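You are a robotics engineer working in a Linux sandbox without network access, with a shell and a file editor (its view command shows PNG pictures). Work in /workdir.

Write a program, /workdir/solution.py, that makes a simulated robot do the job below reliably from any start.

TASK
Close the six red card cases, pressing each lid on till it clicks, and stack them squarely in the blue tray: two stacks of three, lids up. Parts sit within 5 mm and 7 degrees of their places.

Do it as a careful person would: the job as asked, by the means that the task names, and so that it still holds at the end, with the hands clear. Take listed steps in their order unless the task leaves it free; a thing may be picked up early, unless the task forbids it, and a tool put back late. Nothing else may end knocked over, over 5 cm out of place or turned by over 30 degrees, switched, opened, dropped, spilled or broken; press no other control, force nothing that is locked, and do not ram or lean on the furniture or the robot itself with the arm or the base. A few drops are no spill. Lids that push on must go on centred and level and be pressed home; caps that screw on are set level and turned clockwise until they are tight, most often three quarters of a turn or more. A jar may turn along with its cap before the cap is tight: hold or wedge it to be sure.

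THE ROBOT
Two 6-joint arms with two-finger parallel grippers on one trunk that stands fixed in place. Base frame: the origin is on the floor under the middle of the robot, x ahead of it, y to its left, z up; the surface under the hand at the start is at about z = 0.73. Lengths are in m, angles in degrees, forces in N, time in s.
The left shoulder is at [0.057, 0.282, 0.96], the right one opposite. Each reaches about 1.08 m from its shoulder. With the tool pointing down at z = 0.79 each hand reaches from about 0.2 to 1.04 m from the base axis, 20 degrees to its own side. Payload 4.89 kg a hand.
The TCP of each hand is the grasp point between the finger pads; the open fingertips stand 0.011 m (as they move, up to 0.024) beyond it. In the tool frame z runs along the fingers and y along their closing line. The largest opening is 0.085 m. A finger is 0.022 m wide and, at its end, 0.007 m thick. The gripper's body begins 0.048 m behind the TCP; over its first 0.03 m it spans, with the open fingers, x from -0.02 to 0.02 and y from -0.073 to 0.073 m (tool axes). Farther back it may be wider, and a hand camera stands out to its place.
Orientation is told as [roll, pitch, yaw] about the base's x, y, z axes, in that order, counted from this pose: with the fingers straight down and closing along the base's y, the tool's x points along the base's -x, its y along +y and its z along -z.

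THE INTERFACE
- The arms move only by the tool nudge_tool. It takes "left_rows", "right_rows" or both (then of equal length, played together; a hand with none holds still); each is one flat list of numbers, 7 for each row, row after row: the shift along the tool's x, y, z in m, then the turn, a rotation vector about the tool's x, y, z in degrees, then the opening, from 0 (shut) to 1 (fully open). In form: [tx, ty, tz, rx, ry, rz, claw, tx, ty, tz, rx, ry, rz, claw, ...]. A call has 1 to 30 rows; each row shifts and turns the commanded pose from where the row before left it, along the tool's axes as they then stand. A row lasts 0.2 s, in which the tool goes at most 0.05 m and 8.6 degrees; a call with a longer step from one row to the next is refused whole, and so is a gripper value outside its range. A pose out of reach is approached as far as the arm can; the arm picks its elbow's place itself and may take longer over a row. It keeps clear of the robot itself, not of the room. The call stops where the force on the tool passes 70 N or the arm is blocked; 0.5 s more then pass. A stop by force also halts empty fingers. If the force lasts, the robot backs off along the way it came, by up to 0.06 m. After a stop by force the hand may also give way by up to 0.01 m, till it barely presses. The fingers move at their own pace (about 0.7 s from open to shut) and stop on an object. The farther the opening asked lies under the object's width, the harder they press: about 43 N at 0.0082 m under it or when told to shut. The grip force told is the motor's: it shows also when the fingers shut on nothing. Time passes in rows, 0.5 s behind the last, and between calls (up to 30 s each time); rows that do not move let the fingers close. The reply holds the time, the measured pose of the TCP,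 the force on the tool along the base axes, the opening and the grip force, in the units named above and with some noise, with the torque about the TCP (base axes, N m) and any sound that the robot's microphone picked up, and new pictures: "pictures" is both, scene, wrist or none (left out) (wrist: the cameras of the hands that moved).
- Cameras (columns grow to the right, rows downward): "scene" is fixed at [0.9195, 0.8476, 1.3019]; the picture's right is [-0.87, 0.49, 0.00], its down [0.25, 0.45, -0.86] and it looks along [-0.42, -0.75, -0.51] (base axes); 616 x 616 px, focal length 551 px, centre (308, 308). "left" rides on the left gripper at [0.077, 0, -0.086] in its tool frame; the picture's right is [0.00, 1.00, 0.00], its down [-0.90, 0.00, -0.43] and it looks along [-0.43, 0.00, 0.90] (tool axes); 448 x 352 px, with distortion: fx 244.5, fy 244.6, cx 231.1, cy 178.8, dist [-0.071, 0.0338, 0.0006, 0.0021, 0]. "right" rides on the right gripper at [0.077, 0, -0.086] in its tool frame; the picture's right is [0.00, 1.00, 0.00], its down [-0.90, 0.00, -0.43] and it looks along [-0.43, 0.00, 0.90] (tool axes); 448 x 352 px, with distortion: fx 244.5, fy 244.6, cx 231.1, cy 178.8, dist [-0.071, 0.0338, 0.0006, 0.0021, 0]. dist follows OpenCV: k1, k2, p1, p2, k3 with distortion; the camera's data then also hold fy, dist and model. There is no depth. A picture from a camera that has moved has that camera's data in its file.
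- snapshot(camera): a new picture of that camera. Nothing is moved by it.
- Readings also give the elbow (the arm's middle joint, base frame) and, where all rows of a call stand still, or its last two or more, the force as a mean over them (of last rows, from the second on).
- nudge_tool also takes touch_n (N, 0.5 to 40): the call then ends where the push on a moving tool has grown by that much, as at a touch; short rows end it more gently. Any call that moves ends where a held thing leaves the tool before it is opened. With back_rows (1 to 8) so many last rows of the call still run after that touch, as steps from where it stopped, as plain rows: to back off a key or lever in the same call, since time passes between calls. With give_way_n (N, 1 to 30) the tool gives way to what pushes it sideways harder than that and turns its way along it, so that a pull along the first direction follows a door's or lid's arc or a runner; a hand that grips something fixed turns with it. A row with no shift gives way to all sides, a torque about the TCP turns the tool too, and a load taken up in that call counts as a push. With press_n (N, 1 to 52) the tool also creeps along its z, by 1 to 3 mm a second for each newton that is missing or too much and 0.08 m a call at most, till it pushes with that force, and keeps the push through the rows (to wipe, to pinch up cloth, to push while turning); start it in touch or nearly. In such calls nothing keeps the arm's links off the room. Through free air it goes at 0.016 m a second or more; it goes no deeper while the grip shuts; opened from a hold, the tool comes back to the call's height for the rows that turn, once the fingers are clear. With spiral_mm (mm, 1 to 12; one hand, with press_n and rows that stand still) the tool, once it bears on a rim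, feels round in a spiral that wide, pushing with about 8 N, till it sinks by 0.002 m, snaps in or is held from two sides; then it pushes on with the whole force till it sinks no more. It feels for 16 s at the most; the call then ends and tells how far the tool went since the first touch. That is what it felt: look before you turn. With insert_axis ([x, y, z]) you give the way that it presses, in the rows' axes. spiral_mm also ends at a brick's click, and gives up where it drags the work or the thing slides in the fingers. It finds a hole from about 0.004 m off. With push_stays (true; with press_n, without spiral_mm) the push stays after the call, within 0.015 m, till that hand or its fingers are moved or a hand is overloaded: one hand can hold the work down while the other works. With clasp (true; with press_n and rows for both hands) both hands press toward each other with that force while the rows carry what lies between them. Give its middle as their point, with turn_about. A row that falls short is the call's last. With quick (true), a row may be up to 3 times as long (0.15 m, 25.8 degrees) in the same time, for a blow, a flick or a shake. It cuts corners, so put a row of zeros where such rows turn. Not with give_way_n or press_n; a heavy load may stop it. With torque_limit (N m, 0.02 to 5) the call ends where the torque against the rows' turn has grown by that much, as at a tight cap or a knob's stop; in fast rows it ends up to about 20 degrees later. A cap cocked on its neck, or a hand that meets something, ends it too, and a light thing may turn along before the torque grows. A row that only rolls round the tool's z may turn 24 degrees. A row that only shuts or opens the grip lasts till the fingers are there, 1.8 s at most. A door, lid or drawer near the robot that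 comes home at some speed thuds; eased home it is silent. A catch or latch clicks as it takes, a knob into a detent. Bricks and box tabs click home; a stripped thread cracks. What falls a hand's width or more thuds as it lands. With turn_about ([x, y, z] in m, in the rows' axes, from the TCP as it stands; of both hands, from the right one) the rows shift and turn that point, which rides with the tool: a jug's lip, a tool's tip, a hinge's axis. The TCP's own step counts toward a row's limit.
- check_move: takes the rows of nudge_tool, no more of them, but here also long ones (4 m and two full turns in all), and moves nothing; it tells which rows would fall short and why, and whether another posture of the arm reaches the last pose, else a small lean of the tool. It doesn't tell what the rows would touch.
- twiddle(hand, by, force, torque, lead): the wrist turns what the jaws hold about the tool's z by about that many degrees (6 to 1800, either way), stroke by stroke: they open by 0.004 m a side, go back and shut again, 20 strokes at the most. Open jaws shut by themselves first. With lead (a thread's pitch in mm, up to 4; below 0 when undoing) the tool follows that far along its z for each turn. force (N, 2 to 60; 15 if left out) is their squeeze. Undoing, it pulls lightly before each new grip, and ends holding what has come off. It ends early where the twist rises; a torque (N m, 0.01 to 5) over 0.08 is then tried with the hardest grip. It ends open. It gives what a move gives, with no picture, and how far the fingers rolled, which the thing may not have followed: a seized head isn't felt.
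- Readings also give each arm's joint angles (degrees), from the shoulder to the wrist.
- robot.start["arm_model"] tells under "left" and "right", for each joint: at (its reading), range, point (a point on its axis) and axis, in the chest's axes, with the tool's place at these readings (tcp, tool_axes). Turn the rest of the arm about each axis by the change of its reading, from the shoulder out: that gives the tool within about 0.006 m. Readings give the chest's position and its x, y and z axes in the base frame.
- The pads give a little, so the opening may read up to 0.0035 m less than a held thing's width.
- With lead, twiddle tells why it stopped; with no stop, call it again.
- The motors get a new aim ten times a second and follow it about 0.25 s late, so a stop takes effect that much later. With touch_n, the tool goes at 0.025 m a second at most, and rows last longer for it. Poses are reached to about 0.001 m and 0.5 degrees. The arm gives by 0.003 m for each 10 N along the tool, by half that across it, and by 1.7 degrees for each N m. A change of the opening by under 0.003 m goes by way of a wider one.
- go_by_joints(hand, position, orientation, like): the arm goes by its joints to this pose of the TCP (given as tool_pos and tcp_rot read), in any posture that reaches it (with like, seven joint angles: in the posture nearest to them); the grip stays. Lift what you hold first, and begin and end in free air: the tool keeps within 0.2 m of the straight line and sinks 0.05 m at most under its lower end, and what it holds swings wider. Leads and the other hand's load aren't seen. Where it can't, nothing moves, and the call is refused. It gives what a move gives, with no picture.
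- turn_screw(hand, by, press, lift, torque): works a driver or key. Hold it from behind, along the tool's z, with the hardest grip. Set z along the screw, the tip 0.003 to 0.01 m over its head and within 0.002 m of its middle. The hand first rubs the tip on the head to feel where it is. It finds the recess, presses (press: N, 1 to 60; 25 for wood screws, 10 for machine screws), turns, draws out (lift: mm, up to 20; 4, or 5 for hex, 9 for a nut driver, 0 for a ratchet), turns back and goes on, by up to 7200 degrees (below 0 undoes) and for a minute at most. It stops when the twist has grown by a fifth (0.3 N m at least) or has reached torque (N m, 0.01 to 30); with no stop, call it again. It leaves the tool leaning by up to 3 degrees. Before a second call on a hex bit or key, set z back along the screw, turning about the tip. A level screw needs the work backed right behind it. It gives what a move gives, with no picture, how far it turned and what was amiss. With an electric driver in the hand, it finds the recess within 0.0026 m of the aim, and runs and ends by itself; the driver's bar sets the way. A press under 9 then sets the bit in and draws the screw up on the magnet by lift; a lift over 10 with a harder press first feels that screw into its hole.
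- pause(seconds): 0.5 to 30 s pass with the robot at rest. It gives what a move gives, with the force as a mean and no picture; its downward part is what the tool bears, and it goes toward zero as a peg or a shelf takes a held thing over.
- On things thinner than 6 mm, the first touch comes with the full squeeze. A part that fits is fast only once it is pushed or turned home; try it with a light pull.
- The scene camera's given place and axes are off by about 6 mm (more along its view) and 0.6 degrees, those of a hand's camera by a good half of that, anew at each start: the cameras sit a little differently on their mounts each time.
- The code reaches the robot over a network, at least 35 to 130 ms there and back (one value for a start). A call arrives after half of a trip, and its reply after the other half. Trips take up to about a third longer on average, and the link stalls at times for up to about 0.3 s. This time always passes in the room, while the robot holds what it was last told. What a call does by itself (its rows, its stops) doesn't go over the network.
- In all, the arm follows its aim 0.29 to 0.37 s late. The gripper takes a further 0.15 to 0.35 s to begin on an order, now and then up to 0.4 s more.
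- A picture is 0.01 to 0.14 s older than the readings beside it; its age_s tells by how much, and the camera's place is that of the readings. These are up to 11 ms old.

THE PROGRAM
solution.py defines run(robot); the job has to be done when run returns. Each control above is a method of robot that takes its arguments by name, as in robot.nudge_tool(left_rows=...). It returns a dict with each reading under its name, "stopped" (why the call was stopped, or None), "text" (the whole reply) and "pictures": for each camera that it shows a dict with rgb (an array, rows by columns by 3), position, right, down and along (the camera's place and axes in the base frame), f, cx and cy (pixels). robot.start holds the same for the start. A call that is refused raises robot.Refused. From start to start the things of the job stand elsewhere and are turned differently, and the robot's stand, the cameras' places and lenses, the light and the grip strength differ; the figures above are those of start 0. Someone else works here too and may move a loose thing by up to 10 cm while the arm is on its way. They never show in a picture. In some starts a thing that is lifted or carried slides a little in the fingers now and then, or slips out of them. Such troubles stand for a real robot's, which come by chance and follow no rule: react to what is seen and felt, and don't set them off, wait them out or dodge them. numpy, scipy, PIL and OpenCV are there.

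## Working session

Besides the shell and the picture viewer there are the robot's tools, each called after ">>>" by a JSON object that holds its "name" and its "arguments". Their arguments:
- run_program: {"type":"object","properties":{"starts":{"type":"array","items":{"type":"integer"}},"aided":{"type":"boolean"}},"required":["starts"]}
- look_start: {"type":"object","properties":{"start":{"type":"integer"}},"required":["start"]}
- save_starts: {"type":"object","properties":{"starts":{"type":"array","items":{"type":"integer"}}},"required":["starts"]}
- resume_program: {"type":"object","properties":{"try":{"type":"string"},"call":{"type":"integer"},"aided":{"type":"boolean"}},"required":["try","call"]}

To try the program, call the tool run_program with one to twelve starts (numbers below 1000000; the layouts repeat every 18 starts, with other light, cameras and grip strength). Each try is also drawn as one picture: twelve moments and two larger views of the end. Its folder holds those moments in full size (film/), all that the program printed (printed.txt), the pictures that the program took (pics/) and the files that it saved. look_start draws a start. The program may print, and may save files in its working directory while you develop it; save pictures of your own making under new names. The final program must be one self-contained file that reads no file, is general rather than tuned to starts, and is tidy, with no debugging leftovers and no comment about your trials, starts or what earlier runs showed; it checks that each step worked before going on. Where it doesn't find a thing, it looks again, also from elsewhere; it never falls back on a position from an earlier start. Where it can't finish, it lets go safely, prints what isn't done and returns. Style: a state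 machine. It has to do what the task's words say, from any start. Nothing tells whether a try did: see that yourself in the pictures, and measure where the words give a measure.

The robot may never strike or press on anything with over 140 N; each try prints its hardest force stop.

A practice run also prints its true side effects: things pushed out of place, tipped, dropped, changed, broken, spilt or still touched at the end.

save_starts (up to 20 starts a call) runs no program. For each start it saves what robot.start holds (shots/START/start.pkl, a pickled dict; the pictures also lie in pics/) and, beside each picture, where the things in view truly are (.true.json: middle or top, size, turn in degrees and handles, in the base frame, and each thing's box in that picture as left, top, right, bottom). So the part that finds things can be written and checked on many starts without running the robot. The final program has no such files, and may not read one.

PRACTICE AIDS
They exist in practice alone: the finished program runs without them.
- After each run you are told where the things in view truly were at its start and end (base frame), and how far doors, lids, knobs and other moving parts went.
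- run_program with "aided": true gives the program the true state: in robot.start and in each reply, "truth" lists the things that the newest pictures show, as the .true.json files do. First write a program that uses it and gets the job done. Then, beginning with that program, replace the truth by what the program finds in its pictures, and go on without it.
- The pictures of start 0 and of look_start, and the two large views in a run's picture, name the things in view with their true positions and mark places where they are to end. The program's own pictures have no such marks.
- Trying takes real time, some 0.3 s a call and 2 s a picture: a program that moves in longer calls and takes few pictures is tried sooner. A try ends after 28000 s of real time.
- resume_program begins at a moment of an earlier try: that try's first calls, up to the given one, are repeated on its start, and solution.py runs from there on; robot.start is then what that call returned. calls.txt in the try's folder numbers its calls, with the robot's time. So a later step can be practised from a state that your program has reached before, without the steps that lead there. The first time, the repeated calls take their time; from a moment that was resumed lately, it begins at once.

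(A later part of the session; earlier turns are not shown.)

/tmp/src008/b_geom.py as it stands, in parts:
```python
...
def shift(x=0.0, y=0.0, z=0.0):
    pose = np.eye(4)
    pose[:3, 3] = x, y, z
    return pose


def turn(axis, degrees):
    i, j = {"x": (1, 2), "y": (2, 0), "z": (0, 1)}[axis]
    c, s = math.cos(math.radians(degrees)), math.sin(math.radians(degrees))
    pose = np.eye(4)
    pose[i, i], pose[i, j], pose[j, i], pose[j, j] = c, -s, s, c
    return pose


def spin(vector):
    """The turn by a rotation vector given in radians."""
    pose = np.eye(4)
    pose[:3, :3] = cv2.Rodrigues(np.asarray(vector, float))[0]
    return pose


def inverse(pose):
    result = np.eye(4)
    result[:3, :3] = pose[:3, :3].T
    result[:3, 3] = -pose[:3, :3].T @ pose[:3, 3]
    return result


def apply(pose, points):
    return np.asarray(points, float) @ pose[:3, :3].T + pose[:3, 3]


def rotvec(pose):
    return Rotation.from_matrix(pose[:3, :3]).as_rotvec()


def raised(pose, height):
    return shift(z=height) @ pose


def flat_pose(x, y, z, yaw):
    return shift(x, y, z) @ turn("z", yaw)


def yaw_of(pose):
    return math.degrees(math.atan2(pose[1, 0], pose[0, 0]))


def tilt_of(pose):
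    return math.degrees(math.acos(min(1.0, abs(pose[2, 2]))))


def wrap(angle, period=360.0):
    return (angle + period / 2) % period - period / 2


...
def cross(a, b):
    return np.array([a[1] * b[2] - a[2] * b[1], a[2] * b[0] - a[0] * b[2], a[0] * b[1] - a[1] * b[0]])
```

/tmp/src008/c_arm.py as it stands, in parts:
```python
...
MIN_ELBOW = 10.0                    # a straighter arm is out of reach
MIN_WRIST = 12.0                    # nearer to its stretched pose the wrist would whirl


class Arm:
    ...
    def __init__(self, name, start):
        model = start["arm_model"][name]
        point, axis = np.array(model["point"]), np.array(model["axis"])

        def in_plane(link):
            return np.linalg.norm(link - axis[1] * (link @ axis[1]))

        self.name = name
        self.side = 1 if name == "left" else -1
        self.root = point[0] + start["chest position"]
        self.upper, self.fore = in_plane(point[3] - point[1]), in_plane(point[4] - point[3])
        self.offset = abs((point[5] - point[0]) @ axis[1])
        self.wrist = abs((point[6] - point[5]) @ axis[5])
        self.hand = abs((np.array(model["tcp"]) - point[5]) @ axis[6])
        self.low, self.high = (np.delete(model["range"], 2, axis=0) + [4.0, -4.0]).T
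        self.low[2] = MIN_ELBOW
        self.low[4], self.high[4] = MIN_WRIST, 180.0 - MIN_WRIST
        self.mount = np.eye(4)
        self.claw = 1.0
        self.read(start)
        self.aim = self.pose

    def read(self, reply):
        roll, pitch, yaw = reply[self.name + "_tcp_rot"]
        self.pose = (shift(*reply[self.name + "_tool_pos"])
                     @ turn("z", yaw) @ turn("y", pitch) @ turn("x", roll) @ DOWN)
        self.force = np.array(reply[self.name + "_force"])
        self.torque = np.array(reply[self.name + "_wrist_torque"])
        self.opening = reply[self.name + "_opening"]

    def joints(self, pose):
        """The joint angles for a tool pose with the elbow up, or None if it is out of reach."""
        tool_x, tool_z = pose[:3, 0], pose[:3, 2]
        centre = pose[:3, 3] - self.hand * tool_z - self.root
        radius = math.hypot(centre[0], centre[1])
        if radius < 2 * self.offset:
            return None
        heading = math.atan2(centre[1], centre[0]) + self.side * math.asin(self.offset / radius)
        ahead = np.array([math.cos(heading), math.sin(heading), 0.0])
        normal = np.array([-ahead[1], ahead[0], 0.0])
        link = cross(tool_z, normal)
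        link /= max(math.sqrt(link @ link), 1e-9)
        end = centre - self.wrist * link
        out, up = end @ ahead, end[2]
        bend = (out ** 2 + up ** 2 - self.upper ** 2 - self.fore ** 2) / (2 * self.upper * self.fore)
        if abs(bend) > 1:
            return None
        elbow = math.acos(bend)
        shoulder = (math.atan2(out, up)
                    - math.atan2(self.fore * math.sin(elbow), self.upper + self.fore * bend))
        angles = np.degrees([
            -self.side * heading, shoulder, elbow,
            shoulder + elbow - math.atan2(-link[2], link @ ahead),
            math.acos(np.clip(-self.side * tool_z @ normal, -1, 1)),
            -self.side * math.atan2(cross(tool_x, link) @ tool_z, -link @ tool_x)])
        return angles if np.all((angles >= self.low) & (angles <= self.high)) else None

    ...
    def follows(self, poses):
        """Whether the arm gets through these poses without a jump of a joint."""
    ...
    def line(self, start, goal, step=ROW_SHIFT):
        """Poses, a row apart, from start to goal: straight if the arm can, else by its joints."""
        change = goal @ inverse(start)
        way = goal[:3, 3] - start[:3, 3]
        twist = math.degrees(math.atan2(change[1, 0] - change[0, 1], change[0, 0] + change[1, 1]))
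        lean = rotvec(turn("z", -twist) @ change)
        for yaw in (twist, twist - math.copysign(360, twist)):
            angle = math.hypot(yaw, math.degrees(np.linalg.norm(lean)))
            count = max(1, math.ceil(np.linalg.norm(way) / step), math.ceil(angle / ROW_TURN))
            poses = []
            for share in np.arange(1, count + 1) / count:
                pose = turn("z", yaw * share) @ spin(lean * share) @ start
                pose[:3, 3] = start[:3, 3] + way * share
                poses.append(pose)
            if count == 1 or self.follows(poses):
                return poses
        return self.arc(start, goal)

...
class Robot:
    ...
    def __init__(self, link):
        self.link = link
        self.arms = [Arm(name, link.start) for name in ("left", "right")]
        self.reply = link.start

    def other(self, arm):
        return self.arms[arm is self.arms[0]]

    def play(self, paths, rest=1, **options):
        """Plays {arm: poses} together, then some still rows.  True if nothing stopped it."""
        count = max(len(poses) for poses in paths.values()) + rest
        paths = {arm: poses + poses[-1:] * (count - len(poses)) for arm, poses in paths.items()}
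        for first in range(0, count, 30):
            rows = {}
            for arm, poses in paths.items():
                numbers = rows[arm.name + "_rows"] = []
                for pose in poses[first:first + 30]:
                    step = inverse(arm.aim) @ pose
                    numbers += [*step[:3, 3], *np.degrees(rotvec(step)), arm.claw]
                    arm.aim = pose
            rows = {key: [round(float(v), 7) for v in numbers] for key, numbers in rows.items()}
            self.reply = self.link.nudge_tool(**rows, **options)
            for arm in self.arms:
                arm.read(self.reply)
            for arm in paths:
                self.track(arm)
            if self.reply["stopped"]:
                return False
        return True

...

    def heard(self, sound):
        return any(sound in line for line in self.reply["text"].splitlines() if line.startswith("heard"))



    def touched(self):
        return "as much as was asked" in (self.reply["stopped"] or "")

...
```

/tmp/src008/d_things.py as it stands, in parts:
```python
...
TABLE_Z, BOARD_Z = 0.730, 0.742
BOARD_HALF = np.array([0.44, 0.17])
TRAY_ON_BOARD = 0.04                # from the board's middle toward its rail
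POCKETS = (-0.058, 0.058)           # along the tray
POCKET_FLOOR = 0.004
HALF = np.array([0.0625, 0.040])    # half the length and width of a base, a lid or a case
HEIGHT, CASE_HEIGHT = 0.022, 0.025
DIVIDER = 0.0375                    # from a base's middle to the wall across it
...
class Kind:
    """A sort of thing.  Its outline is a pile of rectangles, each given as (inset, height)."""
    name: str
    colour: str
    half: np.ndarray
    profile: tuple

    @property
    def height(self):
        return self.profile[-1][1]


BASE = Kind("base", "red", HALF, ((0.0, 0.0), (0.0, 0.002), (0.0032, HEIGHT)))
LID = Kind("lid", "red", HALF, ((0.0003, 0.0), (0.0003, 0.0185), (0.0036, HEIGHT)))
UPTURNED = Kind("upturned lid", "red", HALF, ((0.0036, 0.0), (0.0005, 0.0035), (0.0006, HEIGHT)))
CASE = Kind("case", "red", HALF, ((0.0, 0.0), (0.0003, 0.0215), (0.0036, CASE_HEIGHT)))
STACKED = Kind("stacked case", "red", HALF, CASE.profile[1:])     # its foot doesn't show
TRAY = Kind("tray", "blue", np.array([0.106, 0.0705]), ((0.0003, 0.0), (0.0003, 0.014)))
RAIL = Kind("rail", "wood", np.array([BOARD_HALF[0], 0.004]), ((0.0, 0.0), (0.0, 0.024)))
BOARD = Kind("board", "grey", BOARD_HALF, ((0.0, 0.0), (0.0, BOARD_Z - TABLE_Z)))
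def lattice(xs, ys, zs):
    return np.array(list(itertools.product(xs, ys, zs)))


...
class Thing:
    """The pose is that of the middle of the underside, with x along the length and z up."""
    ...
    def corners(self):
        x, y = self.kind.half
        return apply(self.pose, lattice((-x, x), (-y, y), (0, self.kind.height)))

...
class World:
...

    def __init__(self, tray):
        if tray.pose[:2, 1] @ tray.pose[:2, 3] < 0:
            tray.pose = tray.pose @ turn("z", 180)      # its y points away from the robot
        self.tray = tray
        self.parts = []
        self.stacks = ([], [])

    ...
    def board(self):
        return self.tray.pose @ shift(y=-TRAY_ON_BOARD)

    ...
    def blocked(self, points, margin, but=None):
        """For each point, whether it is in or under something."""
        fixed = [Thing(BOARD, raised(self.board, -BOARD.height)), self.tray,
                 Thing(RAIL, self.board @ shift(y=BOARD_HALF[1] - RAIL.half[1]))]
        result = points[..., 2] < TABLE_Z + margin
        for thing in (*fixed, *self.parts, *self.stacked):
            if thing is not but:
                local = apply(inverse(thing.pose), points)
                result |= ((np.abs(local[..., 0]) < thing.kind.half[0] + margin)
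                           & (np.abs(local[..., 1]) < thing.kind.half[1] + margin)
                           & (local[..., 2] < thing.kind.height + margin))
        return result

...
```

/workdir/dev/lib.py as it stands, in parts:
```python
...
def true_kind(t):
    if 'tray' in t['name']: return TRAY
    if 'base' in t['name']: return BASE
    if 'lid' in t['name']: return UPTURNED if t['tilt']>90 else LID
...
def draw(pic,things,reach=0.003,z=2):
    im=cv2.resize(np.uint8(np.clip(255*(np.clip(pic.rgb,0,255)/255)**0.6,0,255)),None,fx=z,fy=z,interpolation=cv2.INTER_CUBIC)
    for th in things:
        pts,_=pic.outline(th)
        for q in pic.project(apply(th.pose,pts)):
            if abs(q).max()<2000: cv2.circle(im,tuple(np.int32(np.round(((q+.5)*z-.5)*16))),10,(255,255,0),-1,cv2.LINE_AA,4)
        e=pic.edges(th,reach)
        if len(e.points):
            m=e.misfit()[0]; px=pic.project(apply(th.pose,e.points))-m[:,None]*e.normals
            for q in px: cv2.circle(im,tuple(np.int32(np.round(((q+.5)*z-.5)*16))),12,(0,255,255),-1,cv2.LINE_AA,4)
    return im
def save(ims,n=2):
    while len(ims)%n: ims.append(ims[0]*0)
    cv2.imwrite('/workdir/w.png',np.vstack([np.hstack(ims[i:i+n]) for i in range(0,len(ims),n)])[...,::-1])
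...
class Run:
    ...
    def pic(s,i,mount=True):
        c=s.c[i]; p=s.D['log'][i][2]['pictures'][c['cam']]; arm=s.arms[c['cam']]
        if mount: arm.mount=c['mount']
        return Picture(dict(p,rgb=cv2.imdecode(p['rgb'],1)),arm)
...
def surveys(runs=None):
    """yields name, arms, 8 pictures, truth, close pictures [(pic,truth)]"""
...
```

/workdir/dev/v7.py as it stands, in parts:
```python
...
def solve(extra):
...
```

```bash
cd /workdir && python3 - <<'EOF'
import re
def sub(path, old, new, count=1):
    s=open(path).read(); assert s.count(old)>=1,(path,old); open(path,'w').write(s.replace(old,new,count))
# ---- arm
p='src/c_arm.py'
sub(p,'''would whirl
''','''would whirl
LOWEST_WRIST = 0.85                 # any lower, the forearm would come near the table
''')
sub(p,'''        if abs(bend) > 1:
''','''        if abs(bend) > 1 or self.root[2] + min(up, centre[2]) < LOWEST_WRIST:
''')
sub(p,'''            if count == 1 or self.follows(poses):
''','''            if count == 1 or self.follows(poses) or (start is self.aim and self.joints(start) is None):
''')
sub(p,'''        self.reply = link.start

''','''        self.reply = link.start
        self.clicks = 0

''')
sub(p,'''            for arm in self.arms:
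                arm.read(self.reply)
''','''            self.clicks += sum(line.startswith("heard") and "snap" in line
                               for line in self.reply["text"].splitlines())
            for arm in self.arms:
                arm.read(self.reply)
''')
s=open(p).read()
s=s[:s.index('    def heard(')]+s[s.index('    def touched('):]
open(p,'w').write(s)
# ---- things
p='src/d_things.py'
sub(p,'''TRAY_ON_BOARD = 0.04                # from the board's middle toward its rail
''','')
sub(p,'POCKET_FLOOR = 0.004','POCKET_FLOOR = 0.0057')
sub(p,'''STACKED = Kind("stacked case", "red", HALF, CASE.profile[1:])     # its foot doesn't show
''','''STACKED = Kind("stacked case", "red", HALF, CASE.profile[1:])
''')
sub(p,'''    """A sort of thing.  Its outline is a pile of rectangles, each given as (inset, height)."""
''','''    """A sort of thing.  Its outline is a pile of rectangles, each given as (inset, height).

    A pile that begins above 0 tells that the thing's foot does not show."""
''')
sub(p,'((0.0, 0.0), (0.0, 0.024)))','((0.0, 0.02), (0.0, 0.024)))')
sub(p,'''    def __init__(self, tray):
        if tray.pose[:2, 1] @ tray.pose[:2, 3] < 0:
            tray.pose = tray.pose @ turn("z", 180)      # its y points away from the robot
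        self.tray = tray
''','''    def __init__(self, tray, rail):
        if apply(inverse(rail.pose), tray.pose[:3, 3])[1] > 0:
            rail.pose = rail.pose @ turn("z", 180)      # its y points away from the board
        self.tray, self.rail = tray, rail
''')
sub(p,'return self.tray.pose @ shift(y=-TRAY_ON_BOARD)','return self.rail.pose @ shift(y=RAIL.half[1] - BOARD_HALF[1])')
sub(p,'''        fixed = [Thing(BOARD, raised(self.board, -BOARD.height)), self.tray,
                 Thing(RAIL, self.board @ shift(y=BOARD_HALF[1] - RAIL.half[1]))]
        result = points[..., 2] < TABLE_Z + margin
        for thing in (*fixed, *self.parts, *self.stacked):
''','''        board = Thing(BOARD, raised(self.board, -BOARD.height))
        result = points[..., 2] < TABLE_Z + margin
        for thing in (board, self.rail, self.tray, *self.parts, *self.stacked):
''')
EOF
cat > src/e_vision.py <<'EOF'

# ------------------------------------------------------------------------------ vision

# Where the open fingers and the gripper's body may be in a hand camera's picture.
GRIPPER = np.array([(0, 352), (0, 290), (70, 258), (110, 206), (168, 206), (168, 268), (140, 334),
                    (325, 334), (300, 268), (300, 206), (356, 206), (400, 262), (448, 280), (448, 352)])
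SIDES = tuple(itertools.product((0, 1), (-1, 1)))      # of a rectangle: the axis it crosses, and where
SIDE_POINTS = 40


def balanced(rgb):
    """The picture without its colour cast, judged by what is nearly grey in it."""
    pixels = rgb[::4, ::4].reshape(-1, 3)
    top = pixels.max(axis=1)
    grey = pixels[(top - pixels.min(axis=1) < 0.14 * top) & (top > 60) & (top < 235)]
    if len(grey) < 100:
        return rgb
    return np.float32(rgb / np.median(grey / grey.mean(axis=1, keepdims=True), axis=0))


class Picture:
    """A hand camera's picture, rid of its distortion and split into the colours that matter."""

    def __init__(self, shot, arm):
        self.arm = arm
        self.lens = np.array([[shot["f"], 0, shot["cx"] - 0.5],
                              [0, shot.get("fy", shot["f"]), shot["cy"] - 0.5], [0, 0, 1]])
        u, _, v = np.linalg.svd(np.column_stack([shot["right"], shot["down"], shot["along"]]))
        self.given = shift(*shot["position"])
        self.given[:3, :3] = u @ v
        rgb = cv2.undistort(np.asarray(shot["rgb"], np.float32), self.lens, np.asarray(shot.get("dist", [0.0] * 5)))
        self.clear = np.zeros(rgb.shape[:2], np.float32)
        self.clear[3:-3, 3:-3] = 1
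        cv2.fillPoly(self.clear, [GRIPPER], 0)
        self.rgb = balanced(cv2.GaussianBlur(rgb, (0, 0), 0.6))
        self.glare = np.float32(rgb[..., 0] > 245)
        red, green, blue = cv2.split(self.rgb)
        redness = red - np.maximum(green, blue) - 2.5 * np.maximum(green - blue - 2, 0)
        self.mask = {"red": np.float32(redness > 8 + 0.02 * red),
                     "blue": np.float32((blue - red > 6 + 0.14 * blue) & (blue > green)),
                     "wood": np.float32((red - blue > 6 + 0.14 * red) & (red > green)
                                        & (green - blue > 0.4 * (red - blue)))}

    @property
    def pose(self):
        return self.given @ self.arm.mount

    def project(self, points):
        local = apply(inverse(self.pose), points) @ self.lens.T
        return local[..., :2] / np.maximum(local[..., 2:], 1e-3)

    @staticmethod
    def sample(layer, pixels):
        flat = np.float32(pixels).reshape(-1, pixels.shape[-2], 2)
        values = cv2.remap(layer, flat, None, cv2.INTER_LINEAR)
        return values.reshape(pixels.shape[:-1] + layer.shape[2:])

    def without(self, things):
        """The picture with the places that these things cover marked as saying nothing."""
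        picture = copy.copy(self)
        picture.clear = self.clear.copy()
        for thing in things:
            if apply(inverse(self.pose), thing.corners())[:, 2].min() > 0.01:
                hull = cv2.convexHull(np.int32(self.project(thing.corners())))
                cv2.fillConvexPoly(picture.clear, hull, 0)
                cv2.polylines(picture.clear, [hull], True, 0, 3)
        return picture

    def outline(self, thing):
        """Points on the thing's silhouette, in its own frame, the way it runs there, and their sides."""
        eye = apply(inverse(thing.pose), self.pose[:3, 3])
        inset, height = np.array(thing.kind.profile).T
        points, runs, sides = [], [], []
        for index, (axis, sign) in enumerate(SIDES):
            out = thing.kind.half[axis] - inset
            if height[0] > 0 and sign * eye[axis] > out[0]:
                continue
            edge = np.argmax((out - sign * eye[axis]) / np.maximum(eye[2] - height, 1e-3))
            reach = max(thing.kind.half[1 - axis] - 0.009, 0.001)
            side = np.zeros((SIDE_POINTS, 3))
            side[:, axis], side[:, 2] = sign * out[edge], height[edge]
            side[:, 1 - axis] = np.linspace(-reach, reach, SIDE_POINTS)
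            points.append(side)
            runs.append(np.tile(np.eye(3)[1 - axis] * sign * (1 - 2 * axis), (SIDE_POINTS, 1)))
            sides += [index] * SIDE_POINTS
        return np.vstack(points), np.vstack(runs), np.array(sides)

    def edges(self, thing, reach):
        """Looks for the thing's silhouette within reach of where its pose puts it."""
        points, runs, sides = self.outline(thing)
        pixels = self.project(apply(thing.pose, points))
        along = self.project(apply(thing.pose, points + 0.001 * runs)) - pixels
        normals = along[:, ::-1] * [-1, 1] / np.maximum(np.linalg.norm(along, axis=1), 1e-9)[:, None]
        scale = self.lens[0, 0] / np.linalg.norm(thing.pose[:3, 3] - self.pose[:3, 3])
        count = int(2 * max(2.5, reach * scale))

        def across(layer, steps):
            return self.sample(layer, pixels[:, None] + steps[..., None] * normals[:, None])

        # The nearest border of the thing's colour ...
        steps = np.arange(-count - 2, count + 6) / 2
        inside = across(self.mask[thing.kind.colour], steps[None]) > 0.5
        border = inside[:, :-7] & inside[:, 2:-5] & ~inside[:, 3:-4] & ~inside[:, 7:]
        nearness = border / (1 + np.abs(steps[2:-5] - 0.5))
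        bordered = border.any(axis=1)
        # ... and the steepest change of colour beside it.
        steps = steps[2 + nearness.argmax(axis=1), None] + np.arange(-7, 6) / 2
        colours = across(self.rgb, steps)
        colours = 3 * colours - 2 * colours.mean(axis=2, keepdims=True)
        contrast = np.linalg.norm(colours - colours[:, -1:], axis=2)
        drop = contrast[:, :-2] - contrast[:, 2:]
        before, middle, after = drop[:, :-2], drop[:, 1:-1], drop[:, 2:]
        peaks = middle * ((middle >= before) & (middle >= after)) * np.exp(-(np.arange(-4, 5) / 3.5) ** 2)
        best = np.arange(len(points)), peaks.argmax(axis=1)
        bend = np.minimum((before - 2 * middle + after)[best], -1e-6)
        offset = steps[:, 2:-2][best] + (before - after)[best] / bend / 4
        # A bright fringe beyond the border is a gleaming edge, whose place cannot be told.
        light = across(self.rgb[..., 0], offset[:, None] + [0.75, 1.5, 2.25, 3, 4.5, 6])
        gleam = bordered & (light[:, :3].max(axis=1) > 1.08 * light[:, 3:].min(axis=1) + 4)
        visible = across(self.clear, steps[:, [0, -1]]).min(axis=1) > 0.9
        if thing.kind.colour == "red":
            visible &= ~gleam
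        found = bordered & (peaks[best] > 2) & visible
        places = np.sum(pixels * normals, axis=1) + offset
        return Edges(self, thing, points[found], normals[found], places[found], sides[found],
                     np.bincount(sides[visible], minlength=len(SIDES)), scale)


@dataclass
class Edges:
    """Silhouette points found in one picture: each fixes one pixel coordinate along its normal."""
    picture: Picture
    thing: Thing
    points: np.ndarray
    normals: np.ndarray
    places: np.ndarray
    sides: np.ndarray
    expected: np.ndarray    # for each side, how many points should have been found
    scale: float            # pixels per m

    def misfit(self):
        """The misses in pixels, and how they change with the thing's pose and the camera's mount."""
        relative = inverse(self.picture.pose) @ self.thing.pose
        local = apply(relative, self.points)
        pixels = self.picture.project(apply(self.thing.pose, self.points))
        across = self.normals * np.diag(self.picture.lens)[:2] / local[:, 2:]
        slope = np.column_stack([across, -np.sum(across * local[:, :2], axis=1) / local[:, 2]])
        own = slope @ relative[:3, :3]
        return (np.sum(pixels * self.normals, axis=1) - self.places,
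                np.hstack([own, np.cross(self.points, own)]), -np.hstack([slope, np.cross(local, slope)]))


def spread(level, vertical, tilt, yaw):
    """How far a pose may be off, as the six standard deviations of its shift and turn."""
    return np.array([level, level, vertical, *np.radians([tilt, tilt, yaw])])


def on_the_level(level, yaw):
    """The spread of a thing that keeps its height and tilt."""
    return spread(level, 0.0001, 0.02, yaw)


def difference(pose, prior):
    error = inverse(prior) @ pose
    return np.concatenate([error[:3, 3], rotvec(error)])


def changed(pose, step):
    return pose @ shift(*step[:3]) @ spin(step[3:])


def fit(things, pictures, spreads, reaches, arms=()):
    """Moves the things (and the arms' camera mounts) till their silhouettes match the pictures."""
    priors = [thing.pose for thing in things] + [np.eye(4)] * len(arms)
    weights = np.concatenate(list(spreads) + [spread(0.003, 0.004, 0.4, 0.4)] * len(arms)) ** -2.0
    slot = {owner: np.arange(6) + 6 * i for i, owner in enumerate([*things, *arms])}
    for reach in reaches:
        found = [picture.edges(thing, reach) for thing in things for picture in pictures]
        found = [edges for edges in found if len(edges.points) >= 8]
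        for softness in (reach * 500 + 0.5, reach * 200 + 0.5, 0.7):
            poses = [thing.pose for thing in things] + [arm.mount for arm in arms]
            matrix = np.diag(weights)
            vector = weights * np.concatenate([difference(*pair) for pair in zip(poses, priors)])
            for edges in found:
                miss, slopes, by_mount = edges.misfit()
                index = slot[edges.thing]
                if edges.picture.arm in arms:
                    slopes, index = np.hstack([slopes, by_mount]), np.concatenate([index, slot[edges.picture.arm]])
                weighted = slopes.T / (1 + (miss / softness) ** 2) / 2.0 ** 2
                matrix[np.ix_(index, index)] += weighted @ slopes
                vector[index] += weighted @ miss
            steps = -np.linalg.solve(matrix, vector)
            for thing in things:
                thing.pose = changed(thing.pose, steps[slot[thing]])
            for arm in arms:
                arm.mount = changed(arm.mount, steps[slot[arm]])


def tally(thing, pictures, slack):
    """For each side of the thing, the silhouette points that match and those that should."""
    hits, expected = np.zeros((2, len(SIDES)))
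    for picture in pictures:
        edges = picture.edges(thing, 0.003)
        near = np.abs(edges.misfit()[0]) < max(1.3, slack * edges.scale)
        hits += np.bincount(edges.sides[near], minlength=len(SIDES))
        expected += edges.expected
    return hits, expected


def match(thing, pictures, slack=0.001):
    """The share of the thing's visible silhouette that the pictures bear out."""
    hits, expected = tally(thing, pictures, slack)
    return hits.sum() / max(SIDE_POINTS, expected.sum())


def shows(thing, pictures):
    """Whether at least one end and one side of the thing are where its pose puts them."""
    hits, expected = tally(thing, pictures, 0.002)
    return (hits / np.maximum(expected, 12)).reshape(2, 2).max(axis=1).min() > 0.5


def lay(thing, pictures):
    """Fits a loose part: flat on the board, unless it clearly lies in some other way."""
    reaches = (0.008, 0.005, 0.003)
    flat = Thing(thing.kind, flat_pose(*thing.pose[:2, 3], BOARD_Z, yaw_of(thing.pose)))
    fit([flat], pictures, [on_the_level(0.008, 6)], reaches)
    fit([thing], pictures, [spread(0.008, 0.008, 6, 6)], reaches)
    nearly_flat = tilt_of(thing.pose) < 2.5 and abs(thing.pose[2, 3] - BOARD_Z) < 0.004
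    if nearly_flat or match(flat, pictures) > 0.88 * match(thing, pictures):
        thing.pose = flat.pose


def wall_shade(thing, pictures, walls):
    """How much darker than the floor before them these inner walls look, as a log ratio.

    A wall is given by the axis that it crosses and its place on that axis."""
    shades, weights = [0.0], [1e-6]
    for picture, (axis, place) in itertools.product(pictures, walls):
        eye = apply(inverse(thing.pose), picture.pose[:3, 3])
        slope = (place - eye[axis]) / (eye[2] - HEIGHT)
        behind = -0.6 if abs(place) < HALF[axis] - 0.01 else 0.0
        if abs(slope) < 0.1 or not behind < slope * np.sign(place) < 1.3:
            continue
        points = np.zeros((2, 12, 3))
        points[..., 1 - axis] = np.linspace(-0.023, 0.023, 12)
        points[..., axis] = [[place], [place - math.copysign(0.0055, slope)]]
        points[..., 2] = [[0.012], [0.002]]
        pixels = picture.project(apply(thing.pose, points))
        visible = picture.sample(picture.clear, pixels).min(axis=0) > 0.9
        light = np.log(picture.sample(picture.rgb, pixels).mean(axis=2) + 3)
        if visible.sum() > 5:
            shades.append(np.median((light[0] - light[1])[visible]))
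            weights.append(min(abs(slope), 0.6) ** 2 / (eye @ eye))
    return np.average(shades, weights=weights)


def openness(thing, pictures):
    """Well above 0 for a part that shows dark inner walls, about 0 for one with a top."""
    return -wall_shade(thing, pictures, [(axis, sign * (HALF[axis] - 0.004)) for axis, sign in SIDES])


def classify(thing, pictures):
    """A base has a wall across it; an upturned lid is open but has none."""
    divided = -min(wall_shade(thing, pictures, [(0, sign * DIVIDER)]) for sign in (-1, 1))
    if openness(thing, pictures) < 0.36:
        return LID
    return BASE if divided > 0.36 else UPTURNED


def find_rectangles(pictures, kind, centre, limit):
    """Lays the pictures on the board and picks out up to limit rectangles of this kind's colour."""
    cell = 0.004
    xs, ys = (np.arange(-0.6, 0.6, cell) + middle for middle in centre)
    grid = np.dstack([*np.meshgrid(xs, ys), np.full((len(ys), len(xs)), BOARD_Z + kind.height * 0.6)])
    colour, seen = np.zeros(grid.shape[:2]), np.zeros(grid.shape[:2])
    for picture in pictures:
        pixels = picture.project(grid)
        sight = grid - picture.pose[:3, 3]
        weight = picture.sample(picture.clear, pixels) * (sight[..., 2] ** 2 / np.sum(sight ** 2, axis=2)) ** 2
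        mask = filled(picture.mask[kind.colour])
        hidden = np.maximum(picture.glare, picture.mask["red"]) * (1 - mask)
        weight *= 1 - picture.sample(hidden, pixels)
        colour += weight * picture.sample(mask, pixels)
        seen += weight
    evidence = np.float32(np.clip((3 * colour - 1.3 * seen) / (seen + 0.02), -1, 1))
    cells = int(np.linalg.norm(kind.half + 0.012) / cell)
    dx, dy = np.meshgrid(*[np.arange(-cells, cells + 1) * cell] * 2)
    yaws = np.arange(0, 180, 0.32 / kind.half[0])
    scores = np.zeros((len(yaws), *evidence.shape), np.float32)
    for score, yaw in zip(scores, np.radians(yaws)):
        beyond = np.maximum(np.abs(dx * np.cos(yaw) + dy * np.sin(yaw)) - kind.half[0],
                            np.abs(dy * np.cos(yaw) - dx * np.sin(yaw)) - kind.half[1])
        inside, ring = beyond < 0, (beyond > 0.003) & (beyond < 0.012)
        stencil = np.float32(0.7 * inside / inside.sum() - 0.3 * ring / ring.sum())
        score[:] = cv2.filter2D(evidence, -1, stencil, borderType=cv2.BORDER_CONSTANT)
    things = []
    while len(things) < limit and scores.max() > (0.45 if kind.colour == "red" else 0.3):
        which, row, column = np.unravel_index(scores.argmax(), scores.shape)
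        things.append(Thing(kind, flat_pose(xs[column], ys[row], BOARD_Z, yaws[which])))
        local = np.abs(apply(inverse(things[-1].pose), grid)[..., :2])
        scores[:, np.all(local < kind.half + 0.6 * kind.half[1], axis=2)] = -1
    return things


def find_one(pictures, kind, centre):
    """The tray or the rail, or None if the pictures do not show it."""
    candidates = find_rectangles(pictures, kind, centre, 3)
    for thing in candidates:
        fit([thing], pictures, [on_the_level(0.02, 6)], (0.015, 0.008, 0.005))
    return next((thing for thing in candidates if match(thing, pictures, 0.004) > 0.4), None)


def filled(mask):
    """The mask with the holes that glare leaves in it closed."""
    contours, _ = cv2.findContours(np.uint8(mask), cv2.RETR_EXTERNAL, cv2.CHAIN_APPROX_SIMPLE)
    return cv2.drawContours(mask.copy(), contours, -1, 1, cv2.FILLED)
EOF
sed -i 's/pts,_=pic.outline(th)/pts=pic.outline(th)[0]/' dev/lib.py
cat > dev/r2.py <<'EOF'
exec(open('/workdir/dev/lib.py').read())
import time
np.set_printoptions(precision=1,suppress=True,linewidth=200)
ims=[]
for d in sorted(glob.glob('/workdir/runs/008*/ctx.pkl')):
    run=d.split('/')[-2]; R=Run(run); ids=[i for i,c in R.c.items() if c['where'].startswith('find_tray')]
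    pics=[R.pic(i,False) for i in ids]; t=[t for t in R.c[ids[0]]['truth'] if 'tray' in t['name']][0]; T=flat_pose(*t['centre'][:2],.742,t['yaw'])@shift(y=.126)
    t0=time.time(); tray=find_one(pics,TRAY,(.76,0)); rail=find_one(pics,RAIL,tray.pose[:2,3])
    print(run,time.time()-t0,(tray.pose[:3,3]-t['centre'])*1000,match(tray,pics,.004),rail and (apply(inverse(T),rail.pose[:3,3])*1000,wrap(yaw_of(rail.pose)-t['yaw'],180),tally(rail,pics,.004)))
    ims+=[draw(p,[tray]+[rail]*bool(rail),z=1) for p in pics]
for name,arms,pics,truth,close in surveys():
    if name[:3]=='008' and name[-1]!='0': continue
    t=[t for t in truth if 'tray' in t['name']][0]; T=flat_pose(*t['centre'][:2],.742,t['yaw'])@shift(y=.126)
    tray=find_one(pics,TRAY,(.76,0)); rail=find_one(pics,RAIL,tray.pose[:2,3]); a=apply(inverse(T),rail.pose[:3,3])*1000
    parts=find_rectangles(pics,LID,t['centre'][:2],12)
    for r in((.012,.006,.003),(.004,.003)):
        fit([tray,rail]+parts,pics,[on_the_level(.01,6)]*(2+len(parts)),r,list(arms.values()))
        for p in parts: p.kind=classify(p,pics)
    print(name,len(parts),a,apply(inverse(T),rail.pose[:3,3])*1000,round(wrap(yaw_of(rail.pose)-t['yaw'],180),2),*tally(rail,pics,.002))
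save(ims,4)
EOF
OMP_NUM_THREADS=1 python3 dev/r2.py
```

```text
008_start36 4.26934027671814 [ 0.5  2.4 -7. ] 0.721875 (array([-2.7,  1.8,  0. ]), -0.28827987625106744, (array([40., 40., 62.,  0.]), array([40., 40., 62.,  0.])))
008_start37 4.471863031387329 [-2.3  2.4 -7. ] 0.8481481481481481 (array([-1.1, -3.4, -0. ]), -0.13243767828095088, (array([26., 40., 40.,  0.]), array([40., 40., 61.,  0.])))
008_start40 3.9902849197387695 [-0.9  1.6 -7. ] 0.853125 (array([-0.1, -0.5, -0. ]), 0.279045748726503, (array([40., 40., 62.,  0.]), array([40., 40., 62.,  0.])))
008_start49 4.362696409225464 [-0.9 -3.1 -7. ] 0.480225988700565 (array([-1.6,  0.1,  0. ]), 0.2920282211434255, (array([ 0., 40., 64.,  0.]), array([40., 40., 92.,  0.])))
007_18 12 [-4.2 -0.8 -0. ] [-1.9 -1.4  0. ] -0.04 [40.  0. 82.  0.] [40.  0. 82.  0.]
007_19 12 [-29.8  -3.3   0. ] [-29.8  -1.3   0. ] -0.09 [ 0.  0. 93.  0.] [80.  0. 93.  0.]
007_20 12 [ 0.3  0.3 -0. ] [-0.6 -0.1 -0. ] 0.11 [40.  0. 92.  0.] [40.  0. 92.  0.]
007_21 12 [-2.4  2.7  0. ] [0.4 0.2 0. ] 0.11 [40. 40. 93.  0.] [40. 40. 93.  0.]
007_22 12 [-2.9 -1.8 -0. ] [-1.1 -0.6 -0. ] 0.01 [40.  0. 96.  0.] [40.  0. 96.  0.]
007_23 12 [-3.8 -4.6 -0. ] [-0.7 -0.1  0. ] 0.05 [40. 40. 90.  0.] [40. 40. 90.  0.]
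007_24 12 [-6.7 -0.3 -0. ] [ 0.9 -0.7 -0. ] -0.16 [ 40.  40. 104.   0.] [ 40.  40. 104.   0.]
007_26 12 [-4.2 -1.8  0. ] [ 1.1 -0.1  0. ] -0.08 [40. 80. 92.  0.] [40. 80. 92.  0.]
008_start36_0 12 [-0.   3.2  0. ] [-1.   0.5 -0. ] 0.15 [80. 40. 86.  0.] [80. 40. 87.  0.]
008_start37_0 12 [-1.2 -3.2 -0.1] [ 0.3 -1.4 -0.1] -0.07 [80. 78. 88.  0.] [80. 78. 88.  0.]
008_start40_0 12 [1.4 0.3 0. ] [0.7 0.2 0.1] 0.15 [40. 80. 85.  0.] [40. 80. 85.  0.]
008_start49_0 12 [-2.7  4.6 -0. ] [ 0.5 -0.4 -0. ] -0.07 [ 0. 80. 77.  0.] [48. 80. 85.  0.]
```

View /workdir/w.png

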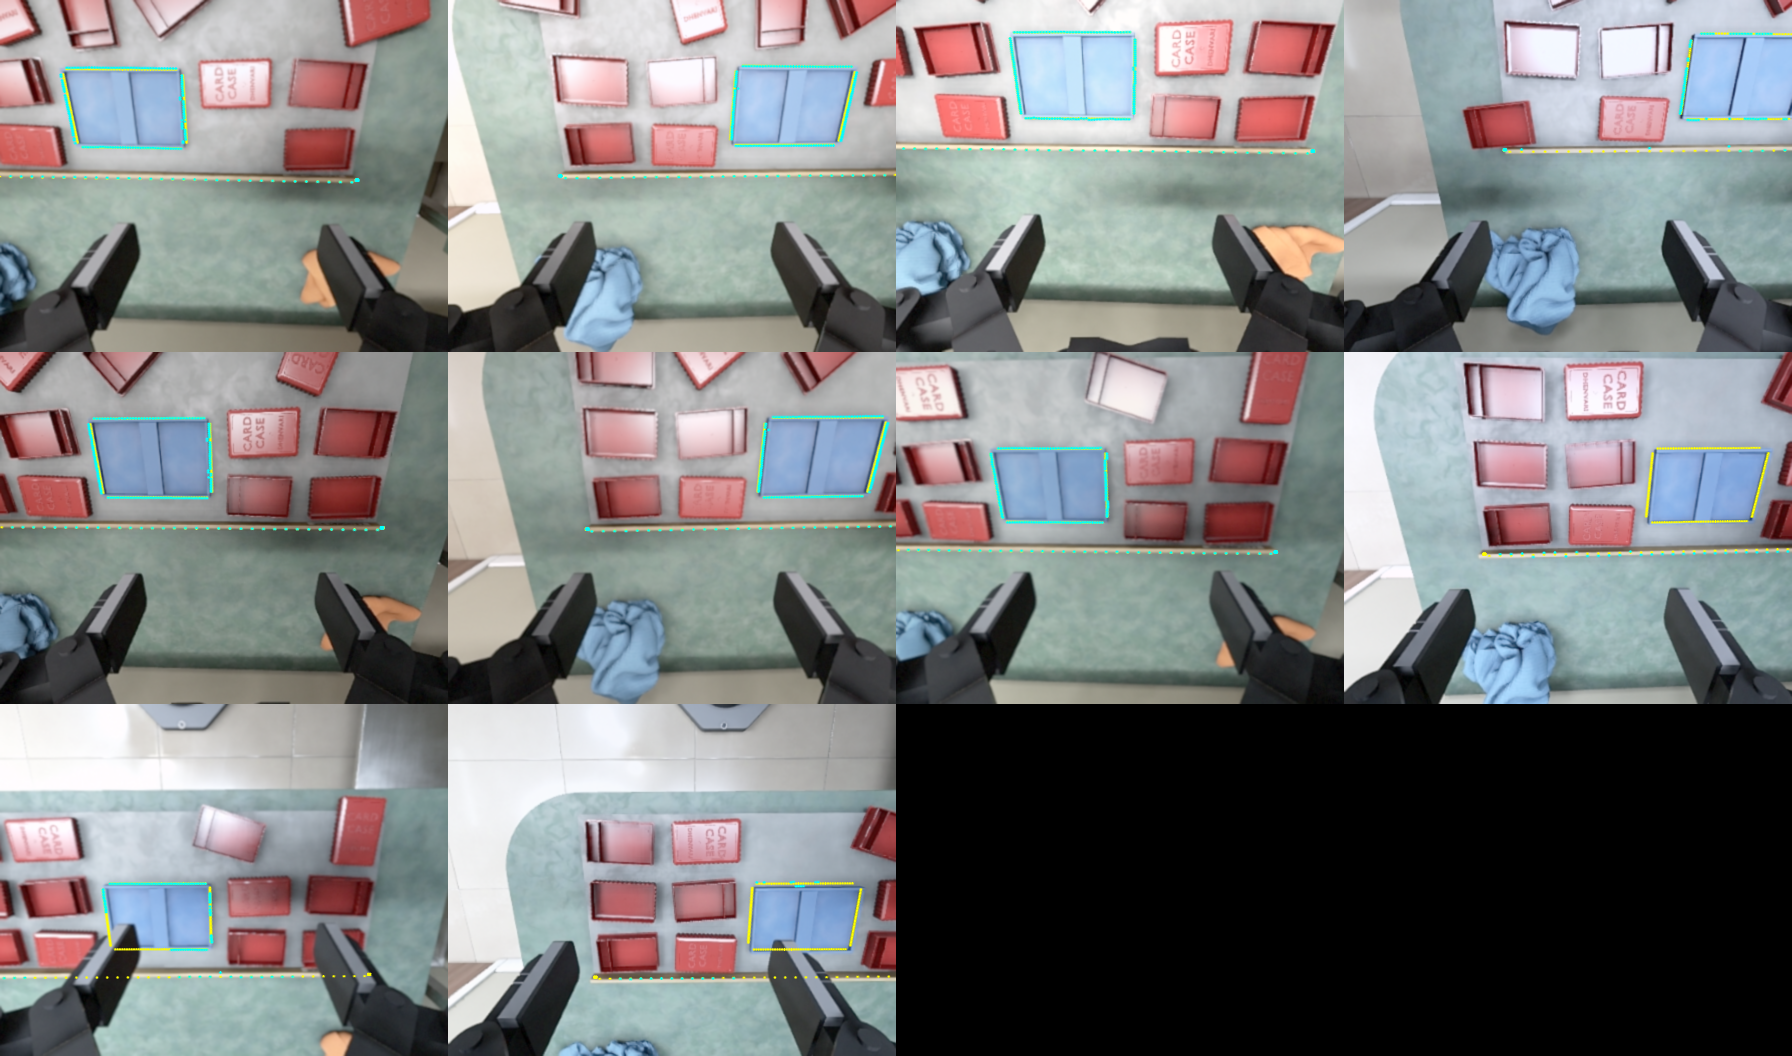

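```bash
cd /workdir && cat > dev/r3.py <<'EOF'
exec(open('/workdir/dev/lib.py').read())
np.set_printoptions(precision=3,suppress=True,linewidth=200)
old=balanced
def new(rgb):
    pixels = rgb[::4, ::4].reshape(-1, 3)
    red, green, blue = pixels.T
    grey = pixels[(np.abs(2 * green - red - blue) < 0.12 * green) & (np.abs(red - blue) < 0.3 * green) & (green > 60) & (pixels.max(axis=1) < 235)]
    if len(grey) < 100: return rgb
    return np.float32(rgb / np.median(grey / grey.mean(axis=1, keepdims=True), axis=0))
balanced=lambda rgb: rgb
for name,arms,pics,truth,close in surveys():
    if name[:3]=='008' and name[-1]!='0': continue
    t=[t for t in truth if 'tray' in t['name']][0]; T=flat_pose(*t['centre'][:2],.742,t['yaw'])
    pts=apply(T,lattice(np.linspace(-.42,.42,60),np.linspace(-.2,.11,25),[0]))
    things=[Thing(true_kind(t),flat_pose(*t['centre'][:2],.742,t['yaw'])) for t in truth if true_kind(t)]
    for h in('left','right'):
        rows=[]
        for p in pics+[c[0] for c in close]:
            if p.arm.name!=h: continue
            q=p.without(things); px=q.project(pts); ok=q.sample(q.clear,px)>.99
            if ok.sum()<30: continue
            r=[]
            for f in(balanced,old,new):
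                c=q.sample(f(p.rgb),px)[ok]; c=np.median(c/c.mean(1,keepdims=True),0); r+=[c[2]-c[0],2*c[1]-c[0]-c[2]]
            rows.append(r)
        rows=np.array(rows); print(name,h[0],np.median(rows[:,:2],0),rows[:,:2].std(0),'old',np.abs(rows[:,2:4]).max(0),'new',np.abs(rows[:,4:]).max(0))
EOF
OMP_NUM_THREADS=1 python3 dev/r3.py
```

```text
007_18 l [0.057 0.021] [0.004 0.003] old [0.004 0.01 ] new [0.007 0.008]
007_18 r [0.045 0.044] [0.005 0.003] old [0.009 0.003] new [0.012 0.003]
007_19 l [-0.017  0.062] [0.003 0.007] old [0.004 0.005] new [0.008 0.01 ]
007_19 r [-0.036  0.046] [0.003 0.002] old [0.018 0.011] new [0.018 0.005]
007_20 l [-0.167  0.047] [0.008 0.006] old [0.039 0.016] new [0.004 0.004]
007_20 r [-0.113  0.032] [0.01  0.004] old [0.01  0.005] new [0.02  0.003]
007_21 l [0.024 0.067] [0.005 0.006] old [0.012 0.009] new [0.02  0.019]
007_21 r [-0.     0.063] [0.002 0.004] old [0.003 0.001] new [0.007 0.006]
007_22 l [0.075 0.035] [0.002 0.004] old [0.005 0.006] new [0.005 0.005]
007_22 r [-0.023  0.023] [0.002 0.003] old [0.002 0.005] new [0.01  0.005]
007_23 l [-0.143 -0.007] [0.004 0.004] old [0.012 0.005] new [0.005 0.007]
007_23 r [-0.012  0.033] [0.007 0.008] old [0.009 0.011] new [0.026 0.013]
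007_24 l [-0.076  0.084] [0.013 0.007] old [0.013 0.007] new [0.015 0.006]
007_24 r [-0.09   0.046] [0.008 0.005] old [0.003 0.003] new [0.009 0.003]
007_26 l [0.039 0.03 ] [0.002 0.003] old [0.002 0.002] new [0.005 0.002]
007_26 r [0.044 0.035] [0.003 0.005] old [0.002 0.002] new [0.004 0.003]
008_start36_0 l [-0.032  0.066] [0.004 0.002] old [0.002 0.002] new [0.003 0.002]
008_start36_0 r [-0.052  0.077] [0.005 0.003] old [0.005 0.012] new [0.005 0.001]
008_start37_0 l [0.05  0.032] [0.004 0.001] old [0.005 0.001] new [0.007 0.001]
008_start37_0 r [0.085 0.027] [0.004 0.002] old [0.009 0.002] new [0.008 0.001]
008_start40_0 l [0.017 0.066] [0.002 0.007] old [0.003 0.002] new [0.003 0.002]
008_start40_0 r [0.042 0.07 ] [0.001 0.002] old [0.004 0.003] new [0.005 0.003]
008_start49_0 l [0.165 0.031] [0.004 0.004] old [0.22 0.08] new [0.006 0.006]
008_start49_0 r [0.218 0.045] [0.001 0.003] old [0.199 0.009] new [0.012 0.004]
```

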